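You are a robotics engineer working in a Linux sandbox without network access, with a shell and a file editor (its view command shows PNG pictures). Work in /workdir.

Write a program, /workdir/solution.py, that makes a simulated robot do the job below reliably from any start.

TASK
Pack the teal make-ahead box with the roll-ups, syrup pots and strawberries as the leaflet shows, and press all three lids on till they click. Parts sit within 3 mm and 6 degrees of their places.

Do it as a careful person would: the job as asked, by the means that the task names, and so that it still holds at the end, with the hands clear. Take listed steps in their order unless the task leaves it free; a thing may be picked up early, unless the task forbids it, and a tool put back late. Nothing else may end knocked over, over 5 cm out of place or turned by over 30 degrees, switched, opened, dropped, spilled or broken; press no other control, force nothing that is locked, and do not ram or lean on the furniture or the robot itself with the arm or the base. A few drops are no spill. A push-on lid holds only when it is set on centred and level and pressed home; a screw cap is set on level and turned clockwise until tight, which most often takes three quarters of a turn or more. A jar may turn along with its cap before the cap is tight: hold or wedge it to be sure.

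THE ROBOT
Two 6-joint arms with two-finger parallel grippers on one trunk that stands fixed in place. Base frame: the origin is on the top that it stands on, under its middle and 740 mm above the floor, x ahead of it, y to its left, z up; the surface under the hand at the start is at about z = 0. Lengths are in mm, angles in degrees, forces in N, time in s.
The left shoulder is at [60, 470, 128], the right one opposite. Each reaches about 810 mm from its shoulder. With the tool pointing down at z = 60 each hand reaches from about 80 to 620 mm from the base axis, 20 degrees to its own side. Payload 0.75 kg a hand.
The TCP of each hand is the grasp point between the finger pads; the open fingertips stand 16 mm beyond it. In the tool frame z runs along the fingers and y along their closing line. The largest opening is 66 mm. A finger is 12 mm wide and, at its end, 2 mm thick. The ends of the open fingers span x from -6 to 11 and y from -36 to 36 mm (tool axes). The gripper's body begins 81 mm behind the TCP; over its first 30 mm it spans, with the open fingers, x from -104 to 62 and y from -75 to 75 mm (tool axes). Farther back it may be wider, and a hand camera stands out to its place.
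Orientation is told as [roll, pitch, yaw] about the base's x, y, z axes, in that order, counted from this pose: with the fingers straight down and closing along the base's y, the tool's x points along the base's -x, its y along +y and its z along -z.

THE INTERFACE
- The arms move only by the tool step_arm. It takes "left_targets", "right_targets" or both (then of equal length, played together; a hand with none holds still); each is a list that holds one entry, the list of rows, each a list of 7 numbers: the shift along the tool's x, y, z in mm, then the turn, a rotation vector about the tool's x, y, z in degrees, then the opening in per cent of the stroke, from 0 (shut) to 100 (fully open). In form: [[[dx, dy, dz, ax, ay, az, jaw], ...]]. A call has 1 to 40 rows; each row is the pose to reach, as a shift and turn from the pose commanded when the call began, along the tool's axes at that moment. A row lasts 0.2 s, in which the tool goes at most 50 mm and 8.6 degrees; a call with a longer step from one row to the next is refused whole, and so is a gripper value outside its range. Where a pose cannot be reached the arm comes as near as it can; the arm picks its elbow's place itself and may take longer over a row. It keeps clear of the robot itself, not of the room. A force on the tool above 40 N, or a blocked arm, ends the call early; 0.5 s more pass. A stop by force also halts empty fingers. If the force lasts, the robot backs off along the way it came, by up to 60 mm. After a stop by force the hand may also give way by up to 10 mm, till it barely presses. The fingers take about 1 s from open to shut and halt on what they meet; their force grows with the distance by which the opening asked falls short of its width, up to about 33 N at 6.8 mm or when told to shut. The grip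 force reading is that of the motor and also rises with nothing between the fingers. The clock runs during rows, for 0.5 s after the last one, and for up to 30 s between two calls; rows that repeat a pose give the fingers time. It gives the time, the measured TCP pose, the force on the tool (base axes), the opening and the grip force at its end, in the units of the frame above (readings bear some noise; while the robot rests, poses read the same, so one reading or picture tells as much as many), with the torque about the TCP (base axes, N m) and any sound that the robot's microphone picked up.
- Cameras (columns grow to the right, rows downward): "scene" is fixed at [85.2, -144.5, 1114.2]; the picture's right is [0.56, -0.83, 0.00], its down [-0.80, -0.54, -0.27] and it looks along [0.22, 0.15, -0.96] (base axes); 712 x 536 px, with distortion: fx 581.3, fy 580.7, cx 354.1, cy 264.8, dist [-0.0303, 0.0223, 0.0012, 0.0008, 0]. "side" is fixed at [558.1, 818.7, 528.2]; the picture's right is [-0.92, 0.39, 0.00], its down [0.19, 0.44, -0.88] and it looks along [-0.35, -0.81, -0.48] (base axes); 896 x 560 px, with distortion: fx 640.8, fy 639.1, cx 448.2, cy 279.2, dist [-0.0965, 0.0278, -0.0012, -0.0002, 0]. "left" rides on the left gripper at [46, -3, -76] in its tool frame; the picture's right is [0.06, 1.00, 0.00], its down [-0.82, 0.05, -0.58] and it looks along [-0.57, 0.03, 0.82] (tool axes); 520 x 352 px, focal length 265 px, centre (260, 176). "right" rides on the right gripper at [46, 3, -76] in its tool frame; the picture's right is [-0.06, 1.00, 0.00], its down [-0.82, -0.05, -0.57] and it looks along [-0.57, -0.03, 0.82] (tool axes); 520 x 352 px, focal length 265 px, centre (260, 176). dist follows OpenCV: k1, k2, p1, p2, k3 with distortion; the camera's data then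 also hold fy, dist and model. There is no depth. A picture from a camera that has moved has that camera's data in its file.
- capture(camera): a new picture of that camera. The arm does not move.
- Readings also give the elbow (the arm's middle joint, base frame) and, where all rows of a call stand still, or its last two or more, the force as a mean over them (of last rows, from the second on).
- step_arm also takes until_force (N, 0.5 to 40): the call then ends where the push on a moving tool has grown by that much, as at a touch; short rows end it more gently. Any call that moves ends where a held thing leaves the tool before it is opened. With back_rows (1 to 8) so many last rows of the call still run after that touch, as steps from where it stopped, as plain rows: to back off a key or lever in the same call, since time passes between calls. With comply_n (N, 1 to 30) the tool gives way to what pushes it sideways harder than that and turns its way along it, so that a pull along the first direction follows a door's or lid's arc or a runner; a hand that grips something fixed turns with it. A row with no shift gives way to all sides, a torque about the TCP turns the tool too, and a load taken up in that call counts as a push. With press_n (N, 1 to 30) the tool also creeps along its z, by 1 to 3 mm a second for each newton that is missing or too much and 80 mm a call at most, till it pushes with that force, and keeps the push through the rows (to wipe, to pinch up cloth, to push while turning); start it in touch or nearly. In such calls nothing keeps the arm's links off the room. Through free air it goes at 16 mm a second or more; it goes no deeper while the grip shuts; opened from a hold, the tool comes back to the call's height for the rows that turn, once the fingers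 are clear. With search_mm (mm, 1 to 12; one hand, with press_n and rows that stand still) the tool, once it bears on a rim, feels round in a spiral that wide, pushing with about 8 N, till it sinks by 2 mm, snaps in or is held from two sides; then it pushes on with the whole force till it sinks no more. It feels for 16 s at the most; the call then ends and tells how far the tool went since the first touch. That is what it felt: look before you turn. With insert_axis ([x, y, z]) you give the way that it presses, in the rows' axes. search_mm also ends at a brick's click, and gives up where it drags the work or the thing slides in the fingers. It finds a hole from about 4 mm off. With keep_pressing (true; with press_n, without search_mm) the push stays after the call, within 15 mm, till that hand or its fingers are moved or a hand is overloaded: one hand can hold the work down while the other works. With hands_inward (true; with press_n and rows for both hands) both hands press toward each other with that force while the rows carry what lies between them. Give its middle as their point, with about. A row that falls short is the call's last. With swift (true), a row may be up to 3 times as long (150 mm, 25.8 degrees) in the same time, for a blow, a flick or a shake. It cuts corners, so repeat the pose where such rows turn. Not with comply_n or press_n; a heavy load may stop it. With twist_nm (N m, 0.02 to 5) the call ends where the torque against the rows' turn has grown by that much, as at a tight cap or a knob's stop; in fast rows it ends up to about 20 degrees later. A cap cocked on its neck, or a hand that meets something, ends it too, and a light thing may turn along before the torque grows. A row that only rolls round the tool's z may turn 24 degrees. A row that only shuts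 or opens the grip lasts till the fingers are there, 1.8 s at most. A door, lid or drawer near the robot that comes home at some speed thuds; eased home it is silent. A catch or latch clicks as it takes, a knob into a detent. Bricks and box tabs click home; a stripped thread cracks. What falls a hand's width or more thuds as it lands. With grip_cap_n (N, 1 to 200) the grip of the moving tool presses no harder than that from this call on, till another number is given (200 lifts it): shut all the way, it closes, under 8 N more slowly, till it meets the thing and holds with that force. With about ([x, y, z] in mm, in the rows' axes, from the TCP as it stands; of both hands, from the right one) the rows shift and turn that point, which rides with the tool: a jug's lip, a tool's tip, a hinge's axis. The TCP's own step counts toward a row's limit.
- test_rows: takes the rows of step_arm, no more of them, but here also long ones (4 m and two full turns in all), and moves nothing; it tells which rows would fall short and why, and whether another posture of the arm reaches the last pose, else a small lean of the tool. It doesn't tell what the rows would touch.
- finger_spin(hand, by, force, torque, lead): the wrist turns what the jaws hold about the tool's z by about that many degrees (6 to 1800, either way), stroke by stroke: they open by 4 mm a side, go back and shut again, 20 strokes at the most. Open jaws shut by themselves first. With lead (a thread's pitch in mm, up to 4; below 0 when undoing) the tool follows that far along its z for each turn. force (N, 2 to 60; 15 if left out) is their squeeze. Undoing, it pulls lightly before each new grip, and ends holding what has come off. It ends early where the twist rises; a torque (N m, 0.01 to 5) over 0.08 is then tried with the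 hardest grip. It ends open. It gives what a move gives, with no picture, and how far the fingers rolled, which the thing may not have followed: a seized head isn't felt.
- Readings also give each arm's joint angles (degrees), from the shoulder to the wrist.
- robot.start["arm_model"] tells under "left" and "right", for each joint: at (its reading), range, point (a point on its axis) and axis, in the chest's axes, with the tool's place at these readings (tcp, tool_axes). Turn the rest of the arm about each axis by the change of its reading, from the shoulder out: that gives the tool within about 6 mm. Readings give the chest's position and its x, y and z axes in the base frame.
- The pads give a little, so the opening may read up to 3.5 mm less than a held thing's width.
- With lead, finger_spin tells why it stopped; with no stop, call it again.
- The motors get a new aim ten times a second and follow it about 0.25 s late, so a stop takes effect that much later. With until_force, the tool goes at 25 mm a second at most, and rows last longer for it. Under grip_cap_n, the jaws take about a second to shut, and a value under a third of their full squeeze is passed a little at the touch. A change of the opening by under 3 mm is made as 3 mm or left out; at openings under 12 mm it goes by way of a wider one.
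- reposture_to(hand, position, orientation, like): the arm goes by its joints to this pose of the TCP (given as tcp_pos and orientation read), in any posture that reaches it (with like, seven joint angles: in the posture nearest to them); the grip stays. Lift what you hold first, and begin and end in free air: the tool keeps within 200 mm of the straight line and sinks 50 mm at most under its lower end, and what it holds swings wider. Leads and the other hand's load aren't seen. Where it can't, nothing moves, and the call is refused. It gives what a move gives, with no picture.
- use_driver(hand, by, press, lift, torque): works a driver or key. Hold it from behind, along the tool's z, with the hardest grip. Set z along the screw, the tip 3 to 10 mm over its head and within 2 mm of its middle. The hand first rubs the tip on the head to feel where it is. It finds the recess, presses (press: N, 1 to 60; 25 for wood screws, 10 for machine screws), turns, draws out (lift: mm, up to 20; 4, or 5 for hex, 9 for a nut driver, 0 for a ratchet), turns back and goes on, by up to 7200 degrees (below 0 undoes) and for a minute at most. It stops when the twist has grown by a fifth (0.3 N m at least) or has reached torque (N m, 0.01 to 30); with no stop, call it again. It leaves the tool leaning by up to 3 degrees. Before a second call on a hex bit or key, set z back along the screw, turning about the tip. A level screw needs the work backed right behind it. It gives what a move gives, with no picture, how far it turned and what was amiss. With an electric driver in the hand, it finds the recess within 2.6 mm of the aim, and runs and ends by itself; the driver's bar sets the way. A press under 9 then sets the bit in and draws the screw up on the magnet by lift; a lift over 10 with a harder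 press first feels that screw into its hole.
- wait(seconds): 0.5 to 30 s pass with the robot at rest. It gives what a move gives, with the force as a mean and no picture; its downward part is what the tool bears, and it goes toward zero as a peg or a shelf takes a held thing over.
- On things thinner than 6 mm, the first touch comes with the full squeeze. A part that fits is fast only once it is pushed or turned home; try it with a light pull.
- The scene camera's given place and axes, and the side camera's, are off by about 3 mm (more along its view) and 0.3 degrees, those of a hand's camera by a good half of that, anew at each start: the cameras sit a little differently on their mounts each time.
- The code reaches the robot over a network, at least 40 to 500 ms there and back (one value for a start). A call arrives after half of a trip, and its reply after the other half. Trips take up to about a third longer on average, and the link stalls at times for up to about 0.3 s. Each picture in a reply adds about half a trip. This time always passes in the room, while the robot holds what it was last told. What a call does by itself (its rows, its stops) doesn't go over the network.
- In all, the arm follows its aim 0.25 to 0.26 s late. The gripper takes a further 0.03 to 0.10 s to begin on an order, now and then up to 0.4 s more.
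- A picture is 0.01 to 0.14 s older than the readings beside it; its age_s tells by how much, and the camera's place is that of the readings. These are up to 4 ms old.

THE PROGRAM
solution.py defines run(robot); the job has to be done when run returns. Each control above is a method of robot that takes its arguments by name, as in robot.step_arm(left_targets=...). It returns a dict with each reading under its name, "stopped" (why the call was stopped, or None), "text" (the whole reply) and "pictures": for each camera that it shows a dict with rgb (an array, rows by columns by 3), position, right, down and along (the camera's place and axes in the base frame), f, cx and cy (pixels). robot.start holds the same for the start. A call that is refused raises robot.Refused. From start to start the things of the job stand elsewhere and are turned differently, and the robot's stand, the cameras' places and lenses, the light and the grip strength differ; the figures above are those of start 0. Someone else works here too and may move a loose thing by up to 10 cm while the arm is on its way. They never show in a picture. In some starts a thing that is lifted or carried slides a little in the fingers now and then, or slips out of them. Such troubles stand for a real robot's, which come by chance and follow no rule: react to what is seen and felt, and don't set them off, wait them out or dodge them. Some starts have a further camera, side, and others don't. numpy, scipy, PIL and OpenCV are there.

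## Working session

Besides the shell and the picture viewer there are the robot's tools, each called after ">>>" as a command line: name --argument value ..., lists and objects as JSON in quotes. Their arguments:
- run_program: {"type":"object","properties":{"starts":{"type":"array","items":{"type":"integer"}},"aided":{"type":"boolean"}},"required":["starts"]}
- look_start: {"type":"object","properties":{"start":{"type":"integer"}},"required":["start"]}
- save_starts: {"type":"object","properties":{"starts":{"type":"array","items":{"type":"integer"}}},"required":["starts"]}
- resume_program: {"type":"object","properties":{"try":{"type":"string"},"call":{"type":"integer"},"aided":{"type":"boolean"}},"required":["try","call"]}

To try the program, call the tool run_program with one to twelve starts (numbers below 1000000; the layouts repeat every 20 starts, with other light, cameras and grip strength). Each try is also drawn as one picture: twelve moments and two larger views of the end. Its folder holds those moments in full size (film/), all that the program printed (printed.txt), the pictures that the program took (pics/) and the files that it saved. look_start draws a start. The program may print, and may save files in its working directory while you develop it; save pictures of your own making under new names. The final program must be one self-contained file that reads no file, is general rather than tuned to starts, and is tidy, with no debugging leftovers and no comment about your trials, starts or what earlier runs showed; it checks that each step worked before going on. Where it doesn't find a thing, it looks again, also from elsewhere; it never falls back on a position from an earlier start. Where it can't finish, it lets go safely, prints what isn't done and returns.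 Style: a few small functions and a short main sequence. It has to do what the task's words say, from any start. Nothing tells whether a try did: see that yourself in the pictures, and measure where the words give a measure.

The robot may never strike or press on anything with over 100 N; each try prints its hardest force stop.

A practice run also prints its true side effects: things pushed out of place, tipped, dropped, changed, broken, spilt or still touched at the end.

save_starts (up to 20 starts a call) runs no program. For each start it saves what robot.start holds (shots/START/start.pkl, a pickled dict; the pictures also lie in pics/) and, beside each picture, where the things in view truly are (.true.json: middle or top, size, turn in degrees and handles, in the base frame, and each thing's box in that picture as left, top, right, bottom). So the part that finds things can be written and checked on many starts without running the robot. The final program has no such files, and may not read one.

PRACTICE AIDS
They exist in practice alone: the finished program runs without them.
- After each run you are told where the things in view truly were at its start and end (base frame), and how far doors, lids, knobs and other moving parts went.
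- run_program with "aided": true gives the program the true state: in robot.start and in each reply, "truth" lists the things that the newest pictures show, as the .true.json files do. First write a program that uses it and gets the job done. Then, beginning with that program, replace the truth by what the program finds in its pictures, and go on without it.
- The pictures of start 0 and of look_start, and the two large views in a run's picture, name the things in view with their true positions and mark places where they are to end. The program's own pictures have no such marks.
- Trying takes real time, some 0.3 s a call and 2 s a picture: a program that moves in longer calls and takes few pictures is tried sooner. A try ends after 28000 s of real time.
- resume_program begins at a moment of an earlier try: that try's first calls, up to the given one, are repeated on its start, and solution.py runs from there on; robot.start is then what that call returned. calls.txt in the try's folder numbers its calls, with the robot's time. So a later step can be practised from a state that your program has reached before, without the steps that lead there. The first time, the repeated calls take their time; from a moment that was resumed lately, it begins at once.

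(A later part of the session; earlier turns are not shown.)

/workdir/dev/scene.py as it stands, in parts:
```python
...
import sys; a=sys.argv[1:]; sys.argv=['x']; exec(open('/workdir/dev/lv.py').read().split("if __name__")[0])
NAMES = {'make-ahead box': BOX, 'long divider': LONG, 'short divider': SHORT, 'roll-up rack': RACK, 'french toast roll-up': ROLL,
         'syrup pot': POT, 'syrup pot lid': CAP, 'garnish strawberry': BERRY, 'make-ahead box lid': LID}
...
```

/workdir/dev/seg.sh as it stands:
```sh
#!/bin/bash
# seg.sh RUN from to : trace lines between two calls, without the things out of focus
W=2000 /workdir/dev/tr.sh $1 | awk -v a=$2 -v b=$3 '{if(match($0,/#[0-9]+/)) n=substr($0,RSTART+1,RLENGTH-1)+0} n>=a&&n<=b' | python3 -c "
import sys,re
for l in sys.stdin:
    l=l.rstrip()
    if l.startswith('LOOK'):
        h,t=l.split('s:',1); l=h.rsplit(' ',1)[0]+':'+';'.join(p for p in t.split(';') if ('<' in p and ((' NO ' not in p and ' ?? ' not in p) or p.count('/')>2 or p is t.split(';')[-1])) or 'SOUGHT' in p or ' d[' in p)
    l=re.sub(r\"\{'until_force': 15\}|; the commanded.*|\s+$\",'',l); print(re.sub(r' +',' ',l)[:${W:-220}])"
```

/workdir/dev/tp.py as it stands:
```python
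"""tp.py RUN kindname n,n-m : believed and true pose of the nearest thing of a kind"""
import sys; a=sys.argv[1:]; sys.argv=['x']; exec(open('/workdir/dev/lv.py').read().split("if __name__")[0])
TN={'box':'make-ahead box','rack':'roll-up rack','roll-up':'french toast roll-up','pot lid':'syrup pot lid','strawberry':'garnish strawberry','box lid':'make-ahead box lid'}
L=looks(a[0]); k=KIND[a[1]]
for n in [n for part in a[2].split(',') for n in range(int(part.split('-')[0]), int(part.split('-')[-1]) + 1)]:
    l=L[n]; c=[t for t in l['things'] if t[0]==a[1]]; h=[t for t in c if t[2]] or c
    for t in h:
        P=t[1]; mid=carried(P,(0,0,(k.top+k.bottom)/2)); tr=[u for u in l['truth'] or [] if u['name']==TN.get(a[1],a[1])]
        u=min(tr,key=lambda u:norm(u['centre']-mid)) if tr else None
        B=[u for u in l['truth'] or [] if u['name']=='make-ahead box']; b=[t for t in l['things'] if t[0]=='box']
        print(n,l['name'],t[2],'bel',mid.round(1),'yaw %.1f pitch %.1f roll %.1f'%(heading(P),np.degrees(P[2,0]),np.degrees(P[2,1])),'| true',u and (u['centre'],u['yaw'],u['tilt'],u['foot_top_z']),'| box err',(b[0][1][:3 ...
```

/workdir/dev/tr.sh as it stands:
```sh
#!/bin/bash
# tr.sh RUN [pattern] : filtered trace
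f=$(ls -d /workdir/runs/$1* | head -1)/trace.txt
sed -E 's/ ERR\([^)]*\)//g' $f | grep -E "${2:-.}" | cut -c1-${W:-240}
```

```bash
cd /workdir; W=190 dev/seg.sh 026_start27 68 135 | sed -E 's/long divider/LD/; s/ o11.[0-9]//; s/ g3[0-9.]+//' | head -90; python3 dev/tp.py 026_start27 'long divider' 26-62 | grep right | cut -c1-170
```

```text
 #68 t=142 r (194.5 73.1 123.2 | -179.5 tilt 1.1) F[-1.4, -5.9, -2.1] miss [-3.2 2.3 2.5]
LOOK 26 #69 right: box <0.84/0.81/2 0.84/0.81/1>; LD <0.90/0.91/1 0.91/0.91/1>
LOOK 27 #70 left: box <0.96/0.77/3 0.94/0.77/1>; LD <0.88/0.85/1 0.89/0.86/1>
 #71 t=146 r (199.3 68.4 94.9 | 179.8 tilt 0.6) F[1.1, 6.5, 0.3] miss [ 1.6 -2. -2.4]
 #72 t=147 r (197.3 68.4 86.5 | -179.9 tilt 1.3) F[1.3, 4.1, -0.7] miss [-0.3 -2. -0.8]
LOOK 28 #73 right: box ?? <0.46/0.75/1 0.47/0.78/0>; LD <0.94/0.94/0 0.95/0.94/0>
LOOK 29 #74 left: box <0.89/0.80/2 0.89/0.80/1>; LD <0.96/0.92/1 0.96/0.92/1>
-- insert LD right
 #75 t=150 r (198.1 71.3 88.4 | 179.7 tilt 1.6) F[-1.6, -6.3, -1.6] miss [0.5 1.1 3.2]
 #76 t=152 r (198.1 72.1 82.8 | 179.8 tilt 1.9) F[0.4, 1.1, 5.7] miss [0.4 1.9 5.1]
LOOK 30 #77 right: box <0.54/0.79/1 0.54/0.79/0>; LD <0.95/0.94/0 0.95/0.94/0>
LOOK 31 #78 left: box <0.89/0.80/2 0.88/0.79/1>; LD <0.97/0.92/0 0.97/0.92/0>
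 #79 t=158 r (198.1 73.1 82.6 | 179.3 tilt 2.0) F[1.2, 2.8, 8.5] miss [0.6 2.9 4.9]
LOOK 32 #80 right: box <0.66/0.82/1 0.65/0.82/1>; LD <0.94/0.93/0 0.90/0.90/1>
LOOK 33 #81 left: box <0.89/0.79/2 0.89/0.80/1>; LD <0.97/0.93/0 0.97/0.93/1>
 #82 t=163 r (198.0 72.1 82.7 | -179.9 tilt 1.9) F[-0.1, -0.4, 6.3] miss [0.4 1.9 5.1]
LOOK 34 #83 right: box <0.55/0.80/0 0.55/0.81/0>; LD <0.90/0.90/2 0.92/0.92/2>
LOOK 35 #84 left: box <0.89/0.79/1 0.89/0.80/1>; LD <0.97/0.93/1 0.97/0.92/1>
 #85 t=169 r (198.0 72.4 82.6 | -180.0 tilt 1.8) F[-0.7, 0.9, 9.9] miss [0.4 2.4 5. ]
LOOK 36 #86 right: box <0.54/0.80/0 0.57/0.80/0>; LD <0.92/0.92/2 0.91/0.91/2>
LOOK 37 #87 left: box <0.87/0.79/1 0.87/0.79/1>; LD <0.96/0.91/1 0.97/0.92/1>
 #88 t=174 r (197.1 71.5 77.0 | 179.1 tilt 1.2) F[-0.7, -2.7, -0.3] miss [-0.4 1.5 -0.6]
LOOK 38 #89 right: box <0.63/0.71/1 0.73/0.87/0> d[ 1.8 -0.4 -0. -0. -0. 0.7]; LD <0.63/0.68/7 0.93/0.93/8> d[ 0.3 0.3 2.9 0.5 0.3 -0.6]
LOOK 39 #90 left: box <0.90/0.79/1 0.90/0.79/0>; LD <0.96/0.92/9 0.97/0.93/1> d[ 1.1 0.1 -2.1 0.1 -1.7 -0. ]
 #91 t=178 r (196.9 70.8 71.1 | 179.9 tilt 1.9) F[-1.2, -1.0, 0.3] miss [-0. 2.8 1.2]
 #92 t=179 r (197.8 70.9 65.9 | -180.0 tilt 1.7) F[0.4, 2.1, 2.2] miss [0.9 2.8 3. ]
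 #93 t=183 r (196.8 68.1 60.0 | -179.1 tilt 1.8) F[-0.2, -2.5, 0.0] miss [-0.1 -0. -2.8]
LOOK 40 #94 right: box <0.84/0.68/3 1.00/0.90/1> d[ 4. -0.4 -0. -0. -0. 1.6]; LD <0.96/0.95/4 0.97/0.96/2>
LOOK 41 #95 left: box <0.87/0.81/1 0.87/0.82/0>; LD <0.96/0.92/1 0.97/0.92/0>
 #96 t=186 r (197.1 67.0 59.8 | -178.5 tilt 1.7) F[1.3, 8.0, 0.2] miss [-0. 3. 3.8]
 #97 t=190 r (198.7 68.0 59.4 | -177.6 tilt 1.9) F[-1.8, -1.8, 0.3] miss [1.6 4. 3.4]
LOOK 42 #98 right: box <1.00/0.89/8 1.00/0.89/1>; LD <0.96/0.96/2 0.96/0.96/1>
LOOK 43 #99 left: box <0.87/0.80/1 0.87/0.82/0>; LD <0.97/0.92/1 0.97/0.92/0>
 #100 t=195 r (198.3 64.6 57.4 | -176.4 tilt 1.7) F[1.1, 4.2, -1.1] miss [0.1 0.7 1.2]
LOOK 44 #101 right: box <0.88/0.63/3 1.00/0.90/1> d[ 4. 0.4 -0. -0. -0. 1.7]; LD <0.94/0.93/1 0.93/0.93/0>
LOOK 45 #102 left: box <0.86/0.83/1 0.86/0.83/0>; LD <0.96/0.91/0 0.97/0.91/0>
 #103 t=199 r (199.1 63.9 54.5 | -175.7 tilt 1.7) F[0.9, 6.2, 0.2] miss [0. 4. 5.2]
 #104 t=202 r (198.9 60.6 52.0 | -174.3 tilt 1.7) F[0.1, 1.7, -1.2] miss [-0.2 0.7 2.8]
LOOK 46 #105 right: box <0.95/0.73/1 1.00/0.91/1> d[ 3.2 -0.4 0. -0. -0. 1.3]; LD <0.95/0.94/3 0.96/0.95/1>
LOOK 47 #106 left: box <0.85/0.82/1 0.85/0.82/0>; LD <0.96/0.91/1 0.96/0.90/0>
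 #107 t=208 r (198.7 57.6 51.7 | -172.9 tilt 1.8) F[0.4, 3.6, -1.3] miss [-0.5 1. 2.4]
LOOK 48 #108 right: box <1.00/0.79/3 1.00/0.91/1> d[ 2.6 -0.1 0. -0. -0. 1.4]; LD <0.97/0.97/2 0.97/0.96/1>
LOOK 49 #109 left: box <0.86/0.82/1 0.86/0.83/0>; LD <0.95/0.90/0 0.95/0.90/0>
 #110 t=213 r (199.8 54.5 53.6 | -171.0 tilt 1.5) F[0.5, 2.0, -1.2] miss [0.3 0.4 4.2]
LOOK 50 #111 right: box <1.00/0.58/0 0.97/0.79/1> d[ 1.7 1. -0. -0. -0. 1.2]; LD <0.96/0.96/1 0.97/0.97/0>
LOOK 51 #112 left: box <0.84/0.77/9 0.86/0.82/0> d[ 2. -0.7 0. 0. -0. 0.9]; LD <0.95/0.90/0 0.95/0.90/0>
 #113 t=218 r (198.9 53.5 53.4 | -169.3 tilt 2.0) F[-0.2, 5.2, -0.7] miss [-1.8 2.9 4. ]
LOOK 52 #114 right: box <1.00/0.80/2 1.00/0.90/0> d[ 0.4 -1.2 0. -0. 0. 1.2]; LD <0.96/0.95/5 0.95/0.95/2>
LOOK 53 #115 left: box <0.86/0.81/1 0.87/0.83/0>; LD <0.96/0.91/0 0.96/0.91/0>
PRINT Setback: the LD does not go in
-- recover
 #116 t=221 r (199.1 53.5 53.8 | -169.3 tilt 1.9) F[1.0, 5.6, -0.6]
 #117 t=223 r (202.4 47.1 117.4 | -168.7 tilt 1.8) F[1.0, 0.2, -1.1]
-- carry LD right
 #118 t=225 r (202.5 46.9 121.1 | -168.7 tilt 1.8) F[-1.1, 0.6, -2.4] miss [ 0.1 -0.3 0.5]
 #119 t=226 r (199.7 49.8 120.0 | -167.0 tilt 2.1) F[-1.7, -5.0, -1.9] miss [ 0. -0.1 -0.3]
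LOOK 54 #120 right: box <0.58/0.71/3 0.73/0.74/3>; LD <0.93/0.93/2 0.94/0.94/1>
LOOK 55 #121 left: box <0.91/0.73/3 0.92/0.76/0>; LD <0.89/0.84/0 0.89/0.85/0>
 #122 t=230 r (199.0 49.2 96.8 | -167.0 tilt 2.1) F[1.2, 6.7, 1.2] miss [-0.3 -0.5 -0.1]
 #123 t=231 r (198.9 50.5 86.6 | -166.4 tilt 2.2) F[-1.2, -2.1, -0.4] miss [-0.4 0.8 -0.3]
LOOK 56 #124 right: box ?? <0.43/0.73/2 0.43/0.75/0>; LD <0.95/0.95/0 0.96/0.96/0>
LOOK 57 #125 left: box <0.85/0.77/2 0.86/0.80/0>; LD <0.95/0.89/3 0.95/0.90/0>
-- insert LD right
 #126 t=234 r (198.9 48.8 83.8 | -166.7 tilt 2.2) F[1.3, 5.6, 0.4] miss [-0.3 -0.8 -1.2]
 #127 t=236 r (198.0 48.6 77.4 | -166.8 tilt 2.2) F[-0.4, 0.4, -0.3] miss [-1.2 -1. -0.1]
LOOK 58 #128 right: box ?? <0.49/0.83/0 0.53/0.84/0>; LD <0.95/0.94/1 0.96/0.96/0>
LOOK 59 #129 left: box <0.84/0.79/2 0.83/0.79/0>; LD <0.97/0.91/0 0.97/0.91/0>
 #130 t=240 r (198.1 48.3 71.3 | -166.9 tilt 2.2) F[0.0, 1.8, 1.4] miss [-0.6 -0.7 0.8]
 #131 t=241 r (198.0 48.5 64.4 | -166.9 tilt 2.1) F[-0.6, 2.8, 1.0] miss [-0.7 -0.4 0.9]
 #132 t=243 r (198.4 48.7 56.6 | -166.9 tilt 2.1) F[0.3, 1.2, 1.3] miss [-0.3 -0.3 0.1]
 #133 t=245 r (198.1 48.5 49.3 | -166.8 tilt 2.0) F[1.2, 2.1, 0.3] miss [-0.6 -0.4 -0.2]
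 #134 t=246 r (198.2 48.7 45.0 | -166.9 tilt 2.0) F[-0.7, 1.0, 4.3] miss [-0.6 -0.3 1.5]
-- let_go LD box right
 #135 t=248 r (198.6 48.3 42.8 | -166.8 tilt 2.2) o28.1 F[-0.8, -1.4, 0.8] g0.1
26 right right bel [192.8  73.3 104.3] yaw 0.6 pitch 0.2 roll -0.1 | true ([195.0, 75.0, 105.0], -179.0, 0, [82.0, 128.0]) | box err [-3.4 -0.5  0.1]
27 left right bel [192.7  73.2 104.7] yaw 0.5 pitch -0.1 roll -0.1 | true ([195.0, 75.0, 105.0], -179.0, 0, [82.0, 128.0]) | box err [-3.4 -0.7  0. ]
28 right right bel [195.7  68.6  68.8] yaw 0.1 pitch -0.2 roll 0.1 | true ([198.0, 70.0, 69.0], -180.0, 0, [45.0, 92.0]) | box err [-3.4 -0.7  0. ]
29 left right bel [195.7  68.6  68.9] yaw 0.1 pitch -0.3 roll 0.1 | true ([198.0, 70.0, 69.0], -180.0, 0, [46.0, 92.0]) | box err [-3.4 -0.9  0. ]
30 right right bel [196.4  72.5  65.1] yaw -0.2 pitch 0.1 roll 0.8 | true ([199.0, 74.0, 65.0], -180.0, 1, [41.0, 88.0]) | box err [-3.5 -0.6  0. ]
31 left right bel [196.5  72.4  65.1] yaw -0.2 pitch 0.1 roll 0.8 | true ([199.0, 74.0, 65.0], -180.0, 1, [41.0, 88.0]) | box err [-3.5 -0.9  0. ]
32 right right bel [196.5  73.5  64.7] yaw -0.7 pitch 0.2 roll 1.0 | true ([199.0, 75.0, 65.0], 180.0, 1, [41.0, 88.0]) | box err [-3.5 -0.5  0. ]
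33 left right bel [196.5  73.4  64.8] yaw -0.7 pitch 0.2 roll 1.0 | true ([199.0, 75.0, 65.0], 180.0, 1, [41.0, 88.0]) | box err [-3.5 -0.9 -0. ]
34 right right bel [196.5  72.2  65.1] yaw 0.0 pitch 0.1 roll 0.8 | true ([199.0, 74.0, 65.0], -180.0, 1, [41.0, 88.0]) | box err [-3.4 -1.  -0. ]
35 left right bel [196.5  72.1  65.1] yaw 0.0 pitch 0.1 roll 0.8 | true ([199.0, 74.0, 65.0], -180.0, 1, [41.0, 88.0]) | box err [-3.4 -1.1 -0. ]
36 right right bel [196.5  72.6  64.9] yaw -0.1 pitch 0.2 roll 0.8 | true ([199.0, 74.0, 65.0], -180.0, 2, [41.0, 88.0]) | box err [-3.5 -0.9 -0. ]
37 left right bel [196.5  72.6  64.9] yaw -0.1 pitch 0.2 roll 0.8 | true ([199.0, 74.0, 65.0], -180.0, 2, [41.0, 88.0]) | box err [-3.5 -1.1 -0. ]
38 right right bel [195.7  72.   62.2] yaw -1.6 pitch -0.4 roll 0.8 | true ([199.0, 74.0, 59.0], 179.0, 2, [33.0, 85.0]) | box err [-2.9 -0.9 -0. ]
39 left right bel [196.2  72.   60. ] yaw -1.7 pitch 1.3 roll 0.8 | true ([199.0, 74.0, 59.0], 179.0, 2, [33.0, 85.0]) | box err [-2.9 -1.1 -0. ]
40 right right bel [195.2  68.1  42.9] yaw 0.1 pitch -0.1 roll -0.2 | true ([198.0, 70.0, 42.0], -180.0, 0, [18.0, 65.0]) | box err [-3.2 -1.1 -0. ]
41 left right bel [195.1  68.1  42.9] yaw 0.1 pitch 0.0 roll -0.2 | true ([198.0, 70.0, 42.0], -180.0, 0, [18.0, 65.0]) | box err [-3.3 -1.3 -0. ]
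42 right right bel [197.   68.   42.2] yaw 1.4 pitch 0.1 roll 0.8 | true ([200.0, 70.0, 41.0], -178.0, 1, [18.0, 65.0]) | box err [-3.3 -1.4 -0. ]
43 left right bel [196.9  68.   42.2] yaw 1.4 pitch 0.2 roll 0.8 | true ([200.0, 70.0, 41.0], -178.0, 1, [18.0, 65.0]) | box err [-3.4 -1.5 -0. ]
44 right right bel [196.7  64.7  39.9] yaw 2.6 pitch 0.2 roll 0.2 | true ([200.0, 66.0, 39.0], -177.0, 1, [15.0, 63.0]) | box err [-3.8 -1.5 -0. ]
45 left right bel [196.7  64.7  39.9] yaw 2.6 pitch 0.2 roll 0.2 | true ([200.0, 66.0, 39.0], -177.0, 1, [16.0, 63.0]) | box err [-3.9 -1.7 -0. ]
46 right right bel [197.4  60.5  34.9] yaw 4.5 pitch 0.4 roll 0.3 | true ([200.0, 62.0, 34.0], -175.0, 1, [10.0, 58.0]) | box err [-2.9 -0.9 -0. ]
47 left right bel [197.4  60.5  34.9] yaw 4.5 pitch 0.4 roll 0.3 | true ([200.0, 62.0, 34.0], -175.0, 1, [10.0, 58.0]) | box err [-3. -1. -0.]
48 right right bel [196.8  57.6  34.5] yaw 6.0 pitch 0.3 roll 0.5 | true ([200.0, 59.0, 34.0], -174.0, 1, [10.0, 58.0]) | box err [-3.8 -1.6 -0. ]
49 left right bel [196.8  57.6  34.5] yaw 5.9 pitch 0.3 roll 0.5 | true ([200.0, 59.0, 34.0], -174.0, 1, [10.0, 58.0]) | box err [-3.9 -1.7 -0. ]
50 right right bel [198.   54.2  36.2] yaw 7.8 pitch 0.5 roll 0.4 | true ([201.0, 56.0, 36.0], -172.0, 1, [12.0, 59.0]) | box err [-2.7  0.8 -0. ]
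51 left right bel [198.   54.2  36.2] yaw 7.8 pitch 0.5 roll 0.4 | true ([201.0, 56.0, 36.0], -172.0, 1, [12.0, 60.0]) | box err [-3.1 -1.3 -0. ]
52 right right bel [197.   53.3  36. ] yaw 9.4 pitch 0.3 roll 0.9 | true ([200.0, 55.0, 35.0], -171.0, 1, [12.0, 59.0]) | box err [-3.2 -0.9 -0. ]
53 left right bel [196.9  53.3  36. ] yaw 9.4 pitch 0.3 roll 0.9 | true ([200.0, 55.0, 35.0], -171.0, 1, [12.0, 59.0]) | box err [-3.3 -1.1 -0. ]
54 right right bel [197.5  49.6 102.7] yaw 11.8 pitch -0.1 roll -0.3 | true ([201.0, 51.0, 102.0], -168.0, 0, [79.0, 125.0]) | box err [-2.6 -0.2 -0. ]
55 left right bel [197.5  49.6 102.6] yaw 11.8 pitch -0.1 roll -0.3 | true ([201.0, 51.0, 102.0], -168.0, 0, [79.0, 125.0]) | box err [-2.8 -0.3 -0. ]
56 right right bel [197.1  49.9  68.9] yaw 12.3 pitch -0.2 roll -0.1 | true ([200.0, 52.0, 68.0], -167.0, 0, [45.0, 92.0]) | box err [-2.8 -0.4 -0. ]
57 left right bel [197.1  49.9  68.8] yaw 12.3 pitch -0.1 roll -0.1 | true ([200.0, 52.0, 67.0], -167.0, 0, [44.0, 90.0]) | box err [-2.9 -0.5 -0. ]
58 right right bel [196.   48.1  59.9] yaw 11.9 pitch -0.1 roll 0.1 | true ([199.0, 50.0, 59.0], -168.0, 0, [36.0, 83.0]) | box err [-2.9 -0.5 -0. ]
59 left right bel [196.   48.1  59.9] yaw 11.9 pitch -0.1 roll 0.1 | true ([199.0, 50.0, 59.0], -168.0, 0, [36.0, 82.0]) | box err [-3.3 -1.1 -0. ]
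62 right None bel [196.1  48.2  27.6] yaw 12.4 pitch -0.1 roll -0.0 | true ([200.0, 50.0, 27.0], -167.0, 0, [4.0, 50.0]) | box err [-3.6 -1.1 -0.1]
```

```bash
cd /workdir; W=230 dev/seg.sh 026_start14 584 628 | sed -E 's/strawberry/B/g; s/ g[0-9.]+//; s/box <[^>]*>; //' ; python3 dev/tp.py 026_start14 strawberry 226-246 | cut -c1-150 | awk 'NR%1==0' | grep -v "bel \[2[34].\.. *[34]" | head -50
```

```text
 #584 t=995 l (251.0 360.9 26.8 | 0.5 tilt 0.2) o40.6 F[-0.3, -0.2, 2.3] {'grip_cap_n': 5}
 #585 t=997 l (251.1 361.9 51.8 | 0.1 tilt 0.6) o40.6 F[0.0, 1.0, -3.2] miss [ 0.2 1. -0. ]
LOOK 233 #586 left: B <0.85/0.85/1 0.87/0.87/1>
-- carry B left
 #587 t=1000 l (248.8 361.7 103.3 | -0.4 tilt 0.9) o40.6 F[-0.4, -0.6, -2.4] miss [-1.7 0.8 -0.1]
 #588 t=1003 l (250.9 294.3 102.5 | 22.2 tilt 0.6) o12.2 F[0.1, 0.9, -1.1] stopped in row 6 (left hand): the held thing left the tool
PRINT Setback: stopped in row 6 (left hand): the held thing left the tool
-- recover
 #589 t=1004 l (251.2 294.7 102.3 | 22.3 tilt 0.7) o0.0 F[-0.3, 0.6, 0.8]
 #590 t=1005 l (251.2 293.9 102.4 | 22.3 tilt 0.6) o10.1 F[0.4, 0.0, 1.0]
 #591 t=1007 l (251.4 293.1 168.0 | 22.1 tilt 1.4) o10.1 F[-0.4, 0.6, -1.3]
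 #592 t=1010 l (293.6 390.3 217.4 | 68.1 tilt 7.2) o65.5 F[-0.4, -0.9, -1.9] miss [-1.9 -1.4 -0.3]
LOOK 234 #593 left: B d[ 1.2 -0.2 0. 0. -0. -2.3]; SOUGHT B (252.9 360.7 5.8 | -128.2 tilt 0.0)
-- approach B left
 #594 t=1016 l (229.8 380.9 137.4 | 142.0 tilt 0.0) o65.5 F[1.6, -1.8, 0.3] miss [ 2.1 0.4 -2.3]
LOOK 235 #595 left: B <0.95/0.95/2 0.94/0.94/0>
 #596 t=1017 l (254.9 359.0 94.4 | 141.8 tilt 0.0) o65.5 F[0.0, 0.3, 0.7] miss [ 0. -0.1 -1.6]
LOOK 236 #597 left: B <0.94/0.94/0 0.94/0.94/0>
CHECK B False offset [336.67 1.74 129.18] tries 1 rel [ 107.2 319.1 1.7 -0. -0. -129.2] TRUE in box (-284.0 58.0 4.3 | -58.0 tilt 0.0) 39
-- grasp B left
 #598 t=1019 l (254.8 358.4 94.4 | 141.9 tilt 0.2) o59.5 F[1.0, -0.2, 1.1]
 #599 t=1021 l (254.0 359.2 60.2 | 141.8 tilt 0.1) o59.5 F[-0.3, -0.3, 1.3] miss [-0.8 0.1 0.6]
LOOK 237 #600 left: B <0.95/0.95/0 0.96/0.96/0>
 #601 t=1024 l (255.1 359.5 30.6 | 142.4 tilt 0.4) o59.5 F[0.5, 0.3, 1.9] miss [0.4 0.4 2.3]
 #602 t=1027 l (254.4 359.7 29.5 | 142.2 tilt 0.3) o40.3 F[0.7, -0.3, 4.2] {'grip_cap_n': 5}
 #603 t=1029 l (254.6 359.9 55.3 | 142.2 tilt 0.2) o40.3 F[-0.1, -0.3, -2.8] miss [0.2 0.2 0.8]
LOOK 238 #604 left: B <0.88/0.88/3 0.91/0.91/3>
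-- carry B left
 #605 t=1032 l (254.8 360.2 106.5 | 142.4 tilt 0.0) o40.3 F[-0.4, 0.9, -2.1] miss [0.1 0.5 1.2]
 #606 t=1037 l (151.5 43.2 105.6 | -89.3 tilt 0.5) o40.3 F[-0.6, 3.9, -1.0] miss [-0.4 1. 0.2]
LOOK 239 #607 left: B <0.92/0.92/1 0.94/0.94/1>
LOOK 240 #608 right: B <0.73/0.73/1 0.72/0.72/1>
 #609 t=1042 l (151.5 41.5 52.6 | -89.2 tilt 0.3) o40.3 F[-0.6, -1.5, 1.0] miss [-0.6 -1.1 1.6]
 #610 t=1044 l (152.4 40.0 41.5 | -89.2 tilt 0.3) o40.3 F[0.5, -0.4, 1.7] miss [ 0.4 -2.5 0.6]
LOOK 241 #611 left: B <0.81/0.81/1 0.83/0.83/0>
LOOK 242 #612 right: box ?? <0.42/0.40/1 0.48/0.39/5>; B <0.78/0.78/0 0.80/0.80/0>
-- insert B left
 #613 t=1047 l (152.2 41.2 38.8 | -89.1 tilt 0.2) o40.3 F[-0.5, -0.3, 1.6] miss [ 0.2 -1.2 -0.2]
 #614 t=1048 l (151.9 43.1 32.2 | -89.1 tilt 0.2) o40.3 F[0.0, -1.2, 0.9] miss [-0.1 0.6 1.2]
LOOK 243 #615 left: B <0.82/0.82/1 0.85/0.85/0>
LOOK 244 #616 right: box ?? <0.40/0.38/1 0.51/0.40/5>; B <0.70/0.70/0 0.70/0.70/0>
 #617 t=1052 l (152.1 43.0 31.8 | -88.8 tilt 0.2) o40.3 F[-0.7, 2.8, 0.5] miss [0.2 0.6 0.8]
-- let_go B box left
 #618 t=1053 l (154.8 43.3 32.1 | -88.3 tilt 0.3) o47.3 F[-0.1, 1.4, 0.8]
 #619 t=1055 l (155.8 44.0 95.5 | -88.0 tilt 0.5) o47.3 F[0.5, 0.2, -2.3] miss [ 0.8 0.9 -0.5]
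-- approach B left
 #620 t=1063 l (152.7 74.8 136.3 | 91.5 tilt 0.5) o66.0 F[0.8, -3.2, 0.0] miss [-0.9 1.9 -1.6]
LOOK 245 #621 left: box <0.97/0.81/8 0.97/0.81/1> d[ 1.5 1. 0. -0. 0. -0. ]; B <0.89/0.89/3 0.88/0.88/0> d[-1.9 -0.1 0. 0. -0.2 -0. ]
 #622 t=1066 l (154.3 35.6 95.7 | 91.6 tilt 0.3) o66.0 F[0.0, 2.9, -0.1] miss [ 1. -1. -0.3]
LOOK 246 #623 left: B <0.96/0.96/4 0.98/0.98/1>
LOOK 247 #624 right: box <0.51/0.48/2 0.52/0.50/2>
CHECK B True offset [1.04 0.24 0.31] tries 2 rel [ 0.4 1. 0.2 -0.1 -0.2 -0.2] TRUE in box (37.2 -47.7 4.3 | 72.0 tilt 0.0) 39
-- fill box lid
-- approach box lid right
 #625 t=1071 l (273.0 271.5 212.1 | 70.1 tilt 32.3) o66.0 F[2.5, -0.6, 0.8] miss [1.1 1.2 0.7]
 #626 t=1073 r (415.2 -273.0 121.7 | -90.7 tilt 14.1) o66.0 F[-1.4, -1.1, -0.7] miss [ 1. 0. -2.3]
LOOK 248 #627 right: box lid <0.94/0.94/1 0.96/0.96/0>
 #628 t=1075 r (414.5 -230.1 97.5 | -90.2 tilt 14.0) o66.0 F[-2.1, -1.6, 0.6] miss [-0.1 -0.1 1.3]
227 left None bel [253.6 360.5  20.8] yaw -88.9 pitch -0.1 roll 0.0 | true ([253.0, 360.0, 21.0], -90.0, 0, [5.0, 37.0]) | box err [-0.4  0.3 -0.3]
228 left None bel [253.6 360.5  20.8] yaw -88.9 pitch -0.1 roll 0.0 | true ([253.0, 360.0, 21.0], -90.0, 0, [5.0, 37.0]) | box err [-0.3  0.4 -0.3]
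229 right None bel [253.6 360.5  20.8] yaw -88.9 pitch -0.1 roll 0.0 | true ([253.0, 360.0, 21.0], -90.0, 0, [5.0, 37.0]) | box err [-0.2  0.5 -0.3]
230 left None bel [253.6 360.5  20.8] yaw -88.9 pitch -0.1 roll 0.0 | true ([253.0, 360.0, 21.0], -90.0, 0, [5.0, 37.0]) | box err [-0.2  0.5 -0.3]
231 left None bel [253.6 360.5  20.8] yaw -88.9 pitch -0.1 roll 0.0 | true ([253.0, 360.0, 21.0], -90.0, 0, [5.0, 37.0]) | box err [-0.2  0.5 -0.3]
232 left None bel [253.6 360.5  20.9] yaw -89.0 pitch -0.1 roll 0.0 | true ([253.0, 360.0, 21.0], -90.0, 0, [5.0, 37.0]) | box err [-0.2  0.5 -0.3]
233 left left bel [253.4 361.1  45.7] yaw -90.1 pitch -0.6 roll 0.1 | true ([253.0, 361.0, 46.0], -90.0, 0, [30.0, 62.0]) | box err [-0.2  0.5 -0.3]
234 left None bel [252.9 360.7  21.5] yaw -128.2 pitch 0.0 roll 0.0 | true ([251.0, 362.0, 20.0], -147.0, 39, [-4.0, 45.0]) | box err [-0.1  0.5 -0.3]
235 left None bel [252.5 361.   21.4] yaw -128.2 pitch 0.0 roll -0.0 | true ([251.0, 362.0, 20.0], -147.0, 39, [-4.0, 45.0]) | box err [-0.1  0.4 -0.3
236 left None bel [252.4 361.   21.4] yaw -128.0 pitch 0.0 roll -0.0 | true ([251.0, 362.0, 20.0], -147.0, 39, [-4.0, 45.0]) | box err [-0.1  0.4 -0.3
237 left None bel [252.3 360.9  21.4] yaw -127.7 pitch 0.0 roll -0.0 | true ([251.0, 362.0, 20.0], -147.0, 39, [-4.0, 45.0]) | box err [-0.1  0.4 -0.3
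238 left left bel [252.8 361.3  47. ] yaw -127.5 pitch 0.1 roll 0.1 | true ([251.0, 362.0, 46.0], -147.0, 39, [22.0, 71.0]) | box err [-0.1  0.4 -0.3]
239 left left bel [150.8  39.6  97.8] yaw 1.0 pitch 0.6 roll 0.0 | true ([151.0, 38.0, 97.0], -19.0, 39, [72.0, 122.0]) | box err [-0.1  0.6 -0.3]
240 right left bel [150.8  39.6  97.6] yaw 1.0 pitch 0.7 roll 0.0 | true ([151.0, 38.0, 97.0], -19.0, 39, [72.0, 122.0]) | box err [-0.   0.7 -0.3]
241 left left bel [151.4  37.6  32.8] yaw 1.1 pitch 0.2 roll -0.3 | true ([151.0, 36.0, 32.0], -19.0, 39, [8.0, 57.0]) | box err [-0.   0.7 -0.3]
242 right left bel [151.4  37.6  32.8] yaw 1.1 pitch 0.2 roll -0.3 | true ([151.0, 36.0, 32.0], -19.0, 39, [7.0, 57.0]) | box err [-0.   0.7 -0.3]
243 left left bel [150.9  40.7  23.8] yaw 0.9 pitch 0.2 roll -0.3 | true ([151.0, 39.0, 23.0], -19.0, 39, [-1.0, 48.0]) | box err [-0.1  0.7 -0.3]
244 right left bel [150.9  40.7  23.8] yaw 0.9 pitch 0.2 roll -0.3 | true ([151.0, 39.0, 23.0], -19.0, 39, [-2.0, 48.0]) | box err [-0.1  0.7 -0.3]
245 left None bel [153.2  39.5  19.7] yaw 1.5 pitch 0.2 roll 0.0 | true ([151.0, 39.0, 20.0], -17.0, 39, [-5.0, 44.0]) | box err [ 0.6 -0.4 -0.3]
246 left None bel [152.6  40.   20. ] yaw 0.8 pitch 0.2 roll -0.1 | true ([151.0, 39.0, 20.0], -17.0, 39, [-5.0, 44.0]) | box err [ 0.6 -0.3 -0.3]
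```

```bash
cd /workdir; for f in runs/0{19,2}*/trace.txt; do grep -B8 "held thing left" $f | grep -E "^  #" | tail -4 | sed -E 's/ F\[.*(miss|stopped in row [0-9]+).*/ \1/' | awk -v r=$(basename $(dirname $f)) 'BEGIN{ORS=""} {if(NR==1) print r"\n"; print "   "$0"\n"}'; done; grep -c "held thing left.*\['" runs/02*/trace.txt | grep -v ":0"
```

```text
019_start13
     #485 t=755 r (149.1 -28.6 59.0 | -90.2 tilt 0.3) o48.1 miss
     #486 t=757 r (150.5 -28.0 28.6 | -90.3 tilt 0.2) o47.9 miss
     #487 t=759 r (151.4 -27.7 28.7 | -90.4 tilt 0.3) o40.7 F[0.6, -1.0, 6.5] g3.4 {'grip_cap_n': 5}  
     #488 t=761 r (147.8 -26.4 49.6 | -90.0 tilt 0.4) o18.9 stopped in row 4
020_start11
     #332 t=446 l (489.5 240.7 58.3 | 91.1 tilt 11.3) o40.9 miss
     #334 t=448 l (485.2 241.2 35.4 | 91.1 tilt 10.9) o40.9 miss
     #335 t=451 l (484.3 241.6 32.2 | 90.9 tilt 11.1) o22.1 stopped in row 2
     #336 t=452 l (484.2 241.2 37.9 | 90.8 tilt 11.6) o21.4 stopped in row 1
020_start13
     #519 t=768 l (250.6 183.0 82.8 | -0.3 tilt 0.1) o60.1 F[0.5, -0.8, 1.9] g0.0   
     #520 t=769 l (250.3 182.3 59.7 | -0.7 tilt 0.0) o60.1 miss
     #522 t=772 l (250.4 182.3 28.0 | -0.8 tilt 0.1) o60.1 miss
     #523 t=774 l (249.3 182.5 27.2 | -0.6 tilt 0.2) o40.7 stopped in row 2
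020_start17
     #564 t=927 l (249.5 189.6 81.4 | -1.1 tilt 0.5) o60.0 F[-1.2, 1.0, 0.3] g0.1   
     #565 t=929 l (251.0 185.9 58.9 | -1.1 tilt 0.3) o60.0 miss
     #567 t=932 l (250.6 186.5 28.5 | -1.1 tilt 0.0) o60.0 miss
     #568 t=935 l (250.1 187.3 27.0 | -1.3 tilt 0.0) o40.4 stopped in row 2
020_start2
     #613 t=1170 l (246.8 370.2 82.3 | 0.4 tilt 0.1) o60.0 F[0.7, -0.6, 0.9] g0.1   
     #614 t=1172 l (246.6 370.6 59.2 | 0.2 tilt 0.1) o60.0 miss
     #616 t=1175 l (246.2 369.0 27.8 | -0.0 tilt 0.3) o60.0 miss
     #617 t=1178 l (245.0 369.6 26.4 | -0.3 tilt 0.5) o40.0 stopped in row 2
024_start13
     #523 t=811 r (238.0 -31.4 29.6 | -88.7 tilt 0.3) o49.3 miss
     #524 t=813 r (236.0 -30.5 29.2 | -87.8 tilt 0.3) o40.7 F[-0.6, -1.7, 9.5] g3.9 {'grip_cap_n': 5}  
     #525 t=815 r (236.1 -28.9 54.6 | -87.6 tilt 0.3) o40.5 miss
     #527 t=818 r (236.1 -27.4 95.0 | -87.6 tilt 0.1) o21.2 stopped in row 5
025_start14
     #148 t=258 l (412.2 478.3 40.8 | 90.0 tilt 0.2) o20.2 miss
     #149 t=260 l (412.5 478.5 40.5 | 89.8 tilt 0.1) o3.1 F[0.8, 0.7, 3.5] g31.6 {'grip_cap_n': 200}  
     #150 t=262 l (411.6 478.4 65.9 | 89.7 tilt 0.1) o3.1 miss
     #152 t=264 l (412.8 478.7 101.1 | 89.7 tilt 0.2) o0.0 stopped in row 5
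025_start9
     #321 t=517 l (259.8 436.2 59.3 | 150.1 tilt 0.1) o58.3 miss
     #323 t=519 l (259.9 436.2 43.8 | 150.2 tilt 0.1) o58.3 miss
     #324 t=521 l (259.9 435.7 42.0 | 150.1 tilt 0.2) o41.4 F[1.3, -1.3, 4.1] g6.4 {'grip_cap_n': 8}  
     #325 t=523 l (260.3 435.5 67.8 | 150.2 tilt 0.3) o32.4 stopped in row 6
026_start14
     #633 t=1084 r (414.3 -214.5 38.1 | -90.1 tilt 13.9) o33.1 miss
     #634 t=1086 r (414.0 -213.8 37.7 | -90.2 tilt 14.2) o15.4 F[-0.2, -1.2, 5.2] g31.0 {'grip_cap_n': 200}  
     #635 t=1088 r (411.8 -213.4 60.1 | -90.0 tilt 13.7) o15.4 miss
     #637 t=1090 r (411.1 -212.6 103.2 | -89.5 tilt 13.5) o0.0 stopped in row 5
026_start16
     #488 t=796 l (248.7 284.6 27.6 | 0.8 tilt 0.2) o40.3 F[0.4, -0.7, 2.4] g5.3 {'grip_cap_n': 5}  
     #489 t=798 l (249.0 284.7 53.1 | 0.2 tilt 0.2) o40.3 miss
     #491 t=801 l (249.4 285.9 104.1 | -0.4 tilt 0.4) o40.3 miss
     #492 t=805 l (292.8 88.2 104.5 | 77.1 tilt 0.5) o24.1 stopped in row 15
026_start5
     #136 t=211 l (405.3 376.7 39.8 | 90.1 tilt 0.2) o3.0 F[1.0, -1.0, 6.3] g33.2 {'grip_cap_n': 200}  
     #137 t=213 l (405.5 375.9 63.1 | 90.0 tilt 0.3) o3.0 miss
     #139 t=216 l (404.3 376.2 114.5 | 89.9 tilt 0.3) o3.0 miss
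     #140 t=217 l (386.1 286.1 115.3 | 89.7 tilt 0.3) o0.0 stopped in row 7
runs/020_start11/trace.txt:2
runs/020_start13/trace.txt:4
runs/020_start17/trace.txt:5
runs/020_start2/trace.txt:6
runs/024_start13/trace.txt:3
runs/025_start14/trace.txt:1
runs/025_start9/trace.txt:1
runs/026_start14/trace.txt:2
runs/026_start16/trace.txt:1
runs/026_start5/trace.txt:1
```

```bash
cd /workdir; W=200 dev/tr.sh 026_start16 'PRINT|SOUGHT' | tail -16 | cut -c1-150; n=$(W=60 dev/tr.sh 026_start16 'SOUGHT straw' | grep -v "LOOK 1 " | awk '{print $2}' | head -6 | paste -sd,); python3 dev/lv.py 026_start16 $n 3 1
```

```text
PRINT Setback: the long divider does not go in
PRINT Setback: the pot lid is not where it was
LOOK 165 #409 right 0.5s: rack NO <0.27/0.25/0>; syrup pot ?? <0.37/0.37/0>; pot lid; SOUGHT pot lid (243.5 -336.5 4.3 | 0.0 tilt 0.0)
PRINT Setback: stopped in row 15 (left hand): the held thing left the tool; the commanded pose is now the measured one
LOOK 196 #497 left 1.0s: roll-up ?? <0.50/0.51/0>; short divider; SOUGHT strawberry MISSING
LOOK 197 #500 scene 0.6s: SOUGHT strawberry MISSING
LOOK 198 #502 left 0.9s: short divider; SOUGHT strawberry MISSING
LOOK 199 #504 left 0.9s: roll-up ?? <0.46/0.46/0>; SOUGHT strawberry MISSING
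LOOK 200 #506 right 0.5s: SOUGHT strawberry MISSING
LOOK 201 #508 right 0.8s: roll-up NO <0.34/0.34/1>; SOUGHT strawberry MISSING
LOOK 202 #510 left 0.6s: SOUGHT strawberry MISSING
LOOK 203 #512 left 0.9s: roll-up ?? <0.46/0.46/0>; SOUGHT strawberry MISSING
LOOK 204 #514 right 0.3s: SOUGHT strawberry MISSING
LOOK 205 #516 right 0.9s: rack NO <0.26/0.24/0>; SOUGHT strawberry MISSING
PRINT Stopped: the strawberry is nowhere to be seen
PRINT Not done: strawberry, strawberry, box lid
```

View /workdir/w/s.png

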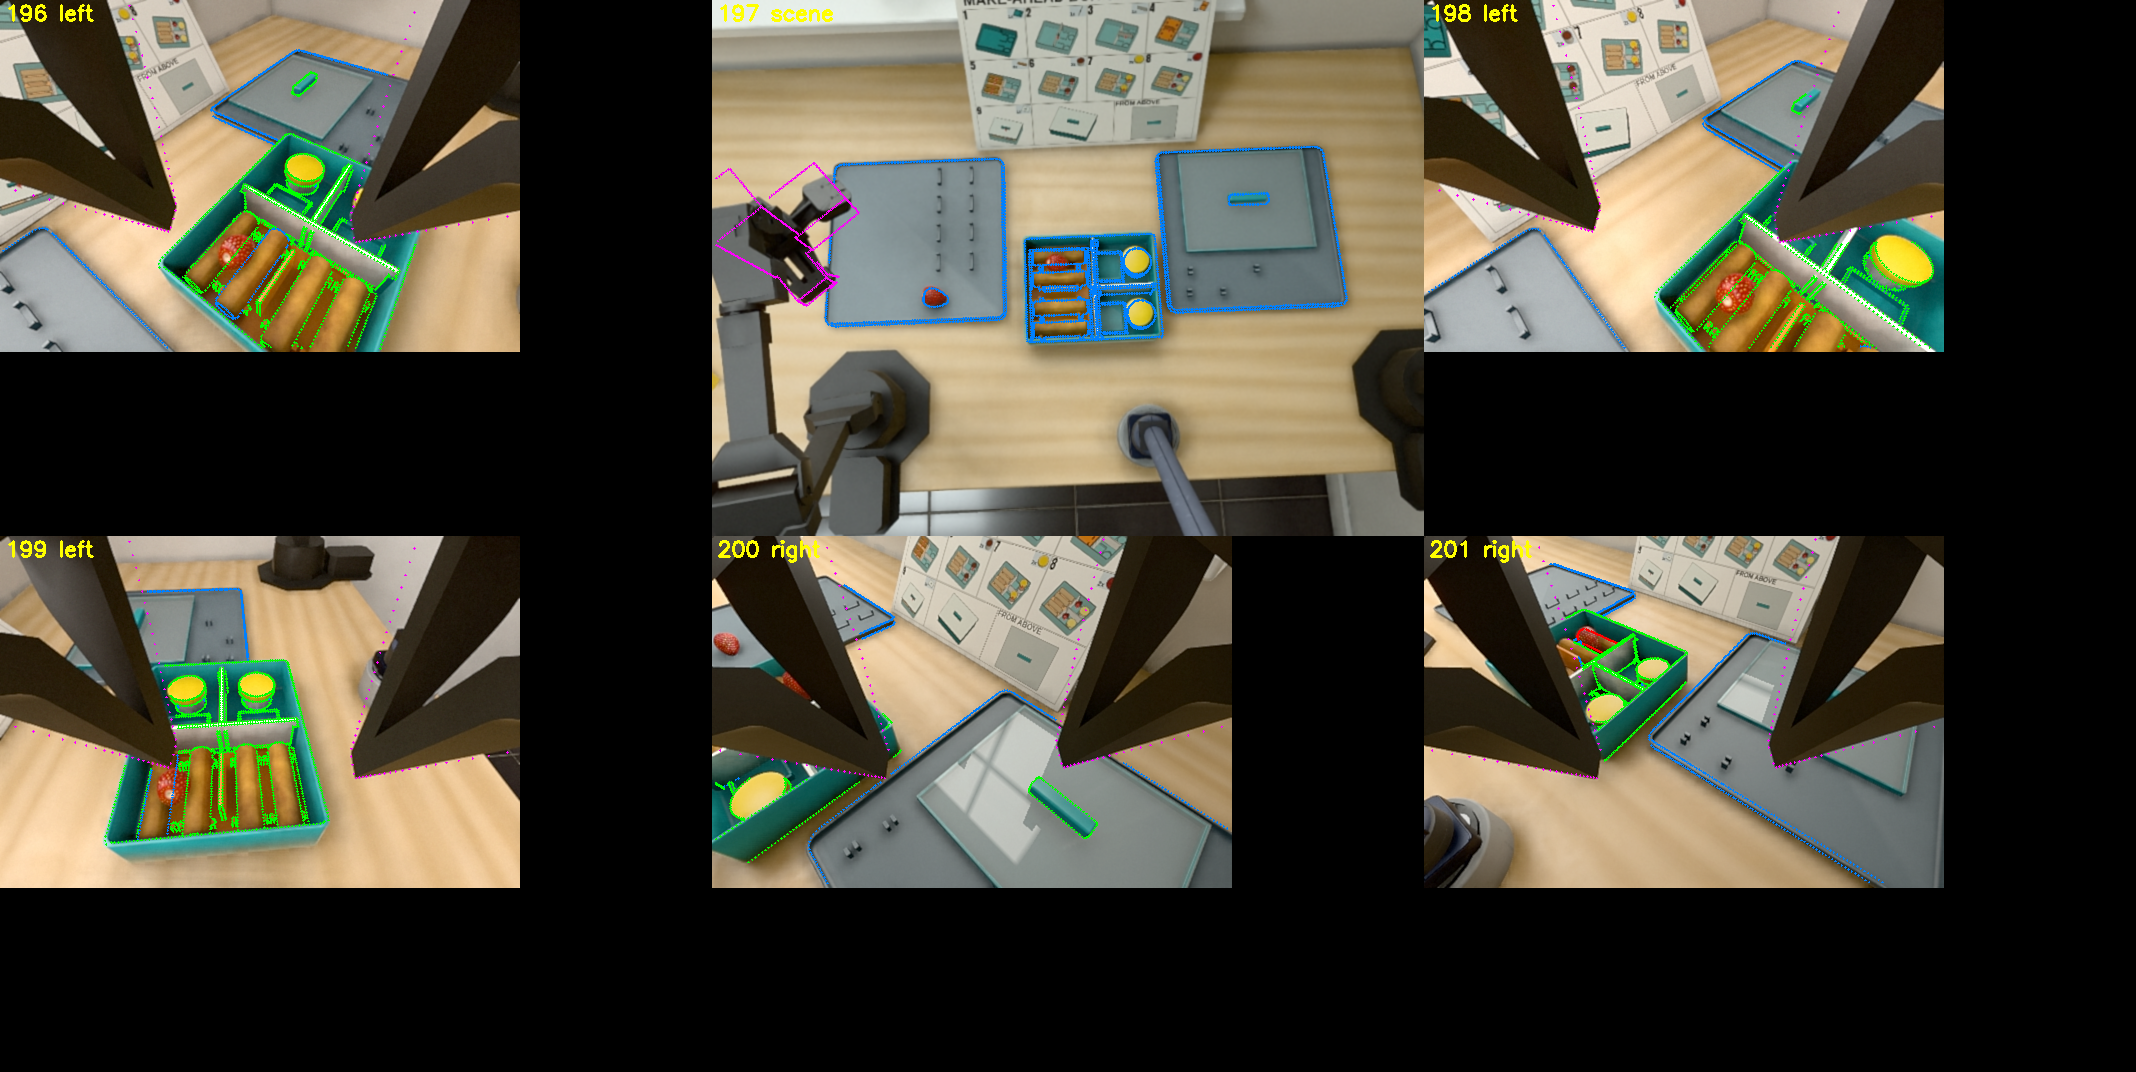

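```bash
cd /workdir; for f in runs/02[3-6]*/trace.txt; do echo -n "$(basename $(dirname $f)): "; awk '/^-- fill/{n++; k=$3" "$4} /^-- (approach|grasp|carry|insert|let_go)/{ph=$2} /^PRINT Setback.*not where/{printf "[%d %s %s: %s %s] ", n,k,ph,$4,$5}' $f; echo; done
```

```text
023_start11: [15 box lid insert: box is] 
023_start13: 
023_start17: [1 box  approach: box is] 
023_start2: 
024_start11: 
024_start13: [11 pot lid approach: pot lid] 
024_start17: [9 syrup pot approach: syrup pot] 
024_start3: [4 rack  approach: rack is] 
025_start10: [17 box lid approach: box lid] 
025_start14: [7 rack  grasp: rack is] [7 rack  grasp: rack is] [7 rack  grasp: rack is] [7 rack  grasp: rack is] [16 box lid carry: box is] [16 box lid approach: box is] [16 box lid approach: box is] 
025_start15: [10 syrup pot grasp: syrup pot] 
025_start4: [12 pot lid approach: pot lid] 
025_start5: [16 box lid approach: box is] [16 box lid approach: box is] [16 box lid approach: box is] [16 box lid approach: box is] [16 box lid approach: box is] [16 box lid approach: box is] [16 box lid approach: box is] [16 box lid approach: box is] [16 box lid approach: box is] 
025_start6: 
025_start8: 
025_start9: 
026_start14: 
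026_start16: [2 long divider carry: box is] [11 pot lid approach: pot lid] 
026_start18: 
026_start19: 
026_start21: [1 box  approach: box is] 
026_start27: [4 rack  approach: rack is] 
026_start32: [3 short divider approach: short divider] 
026_start5: 
```

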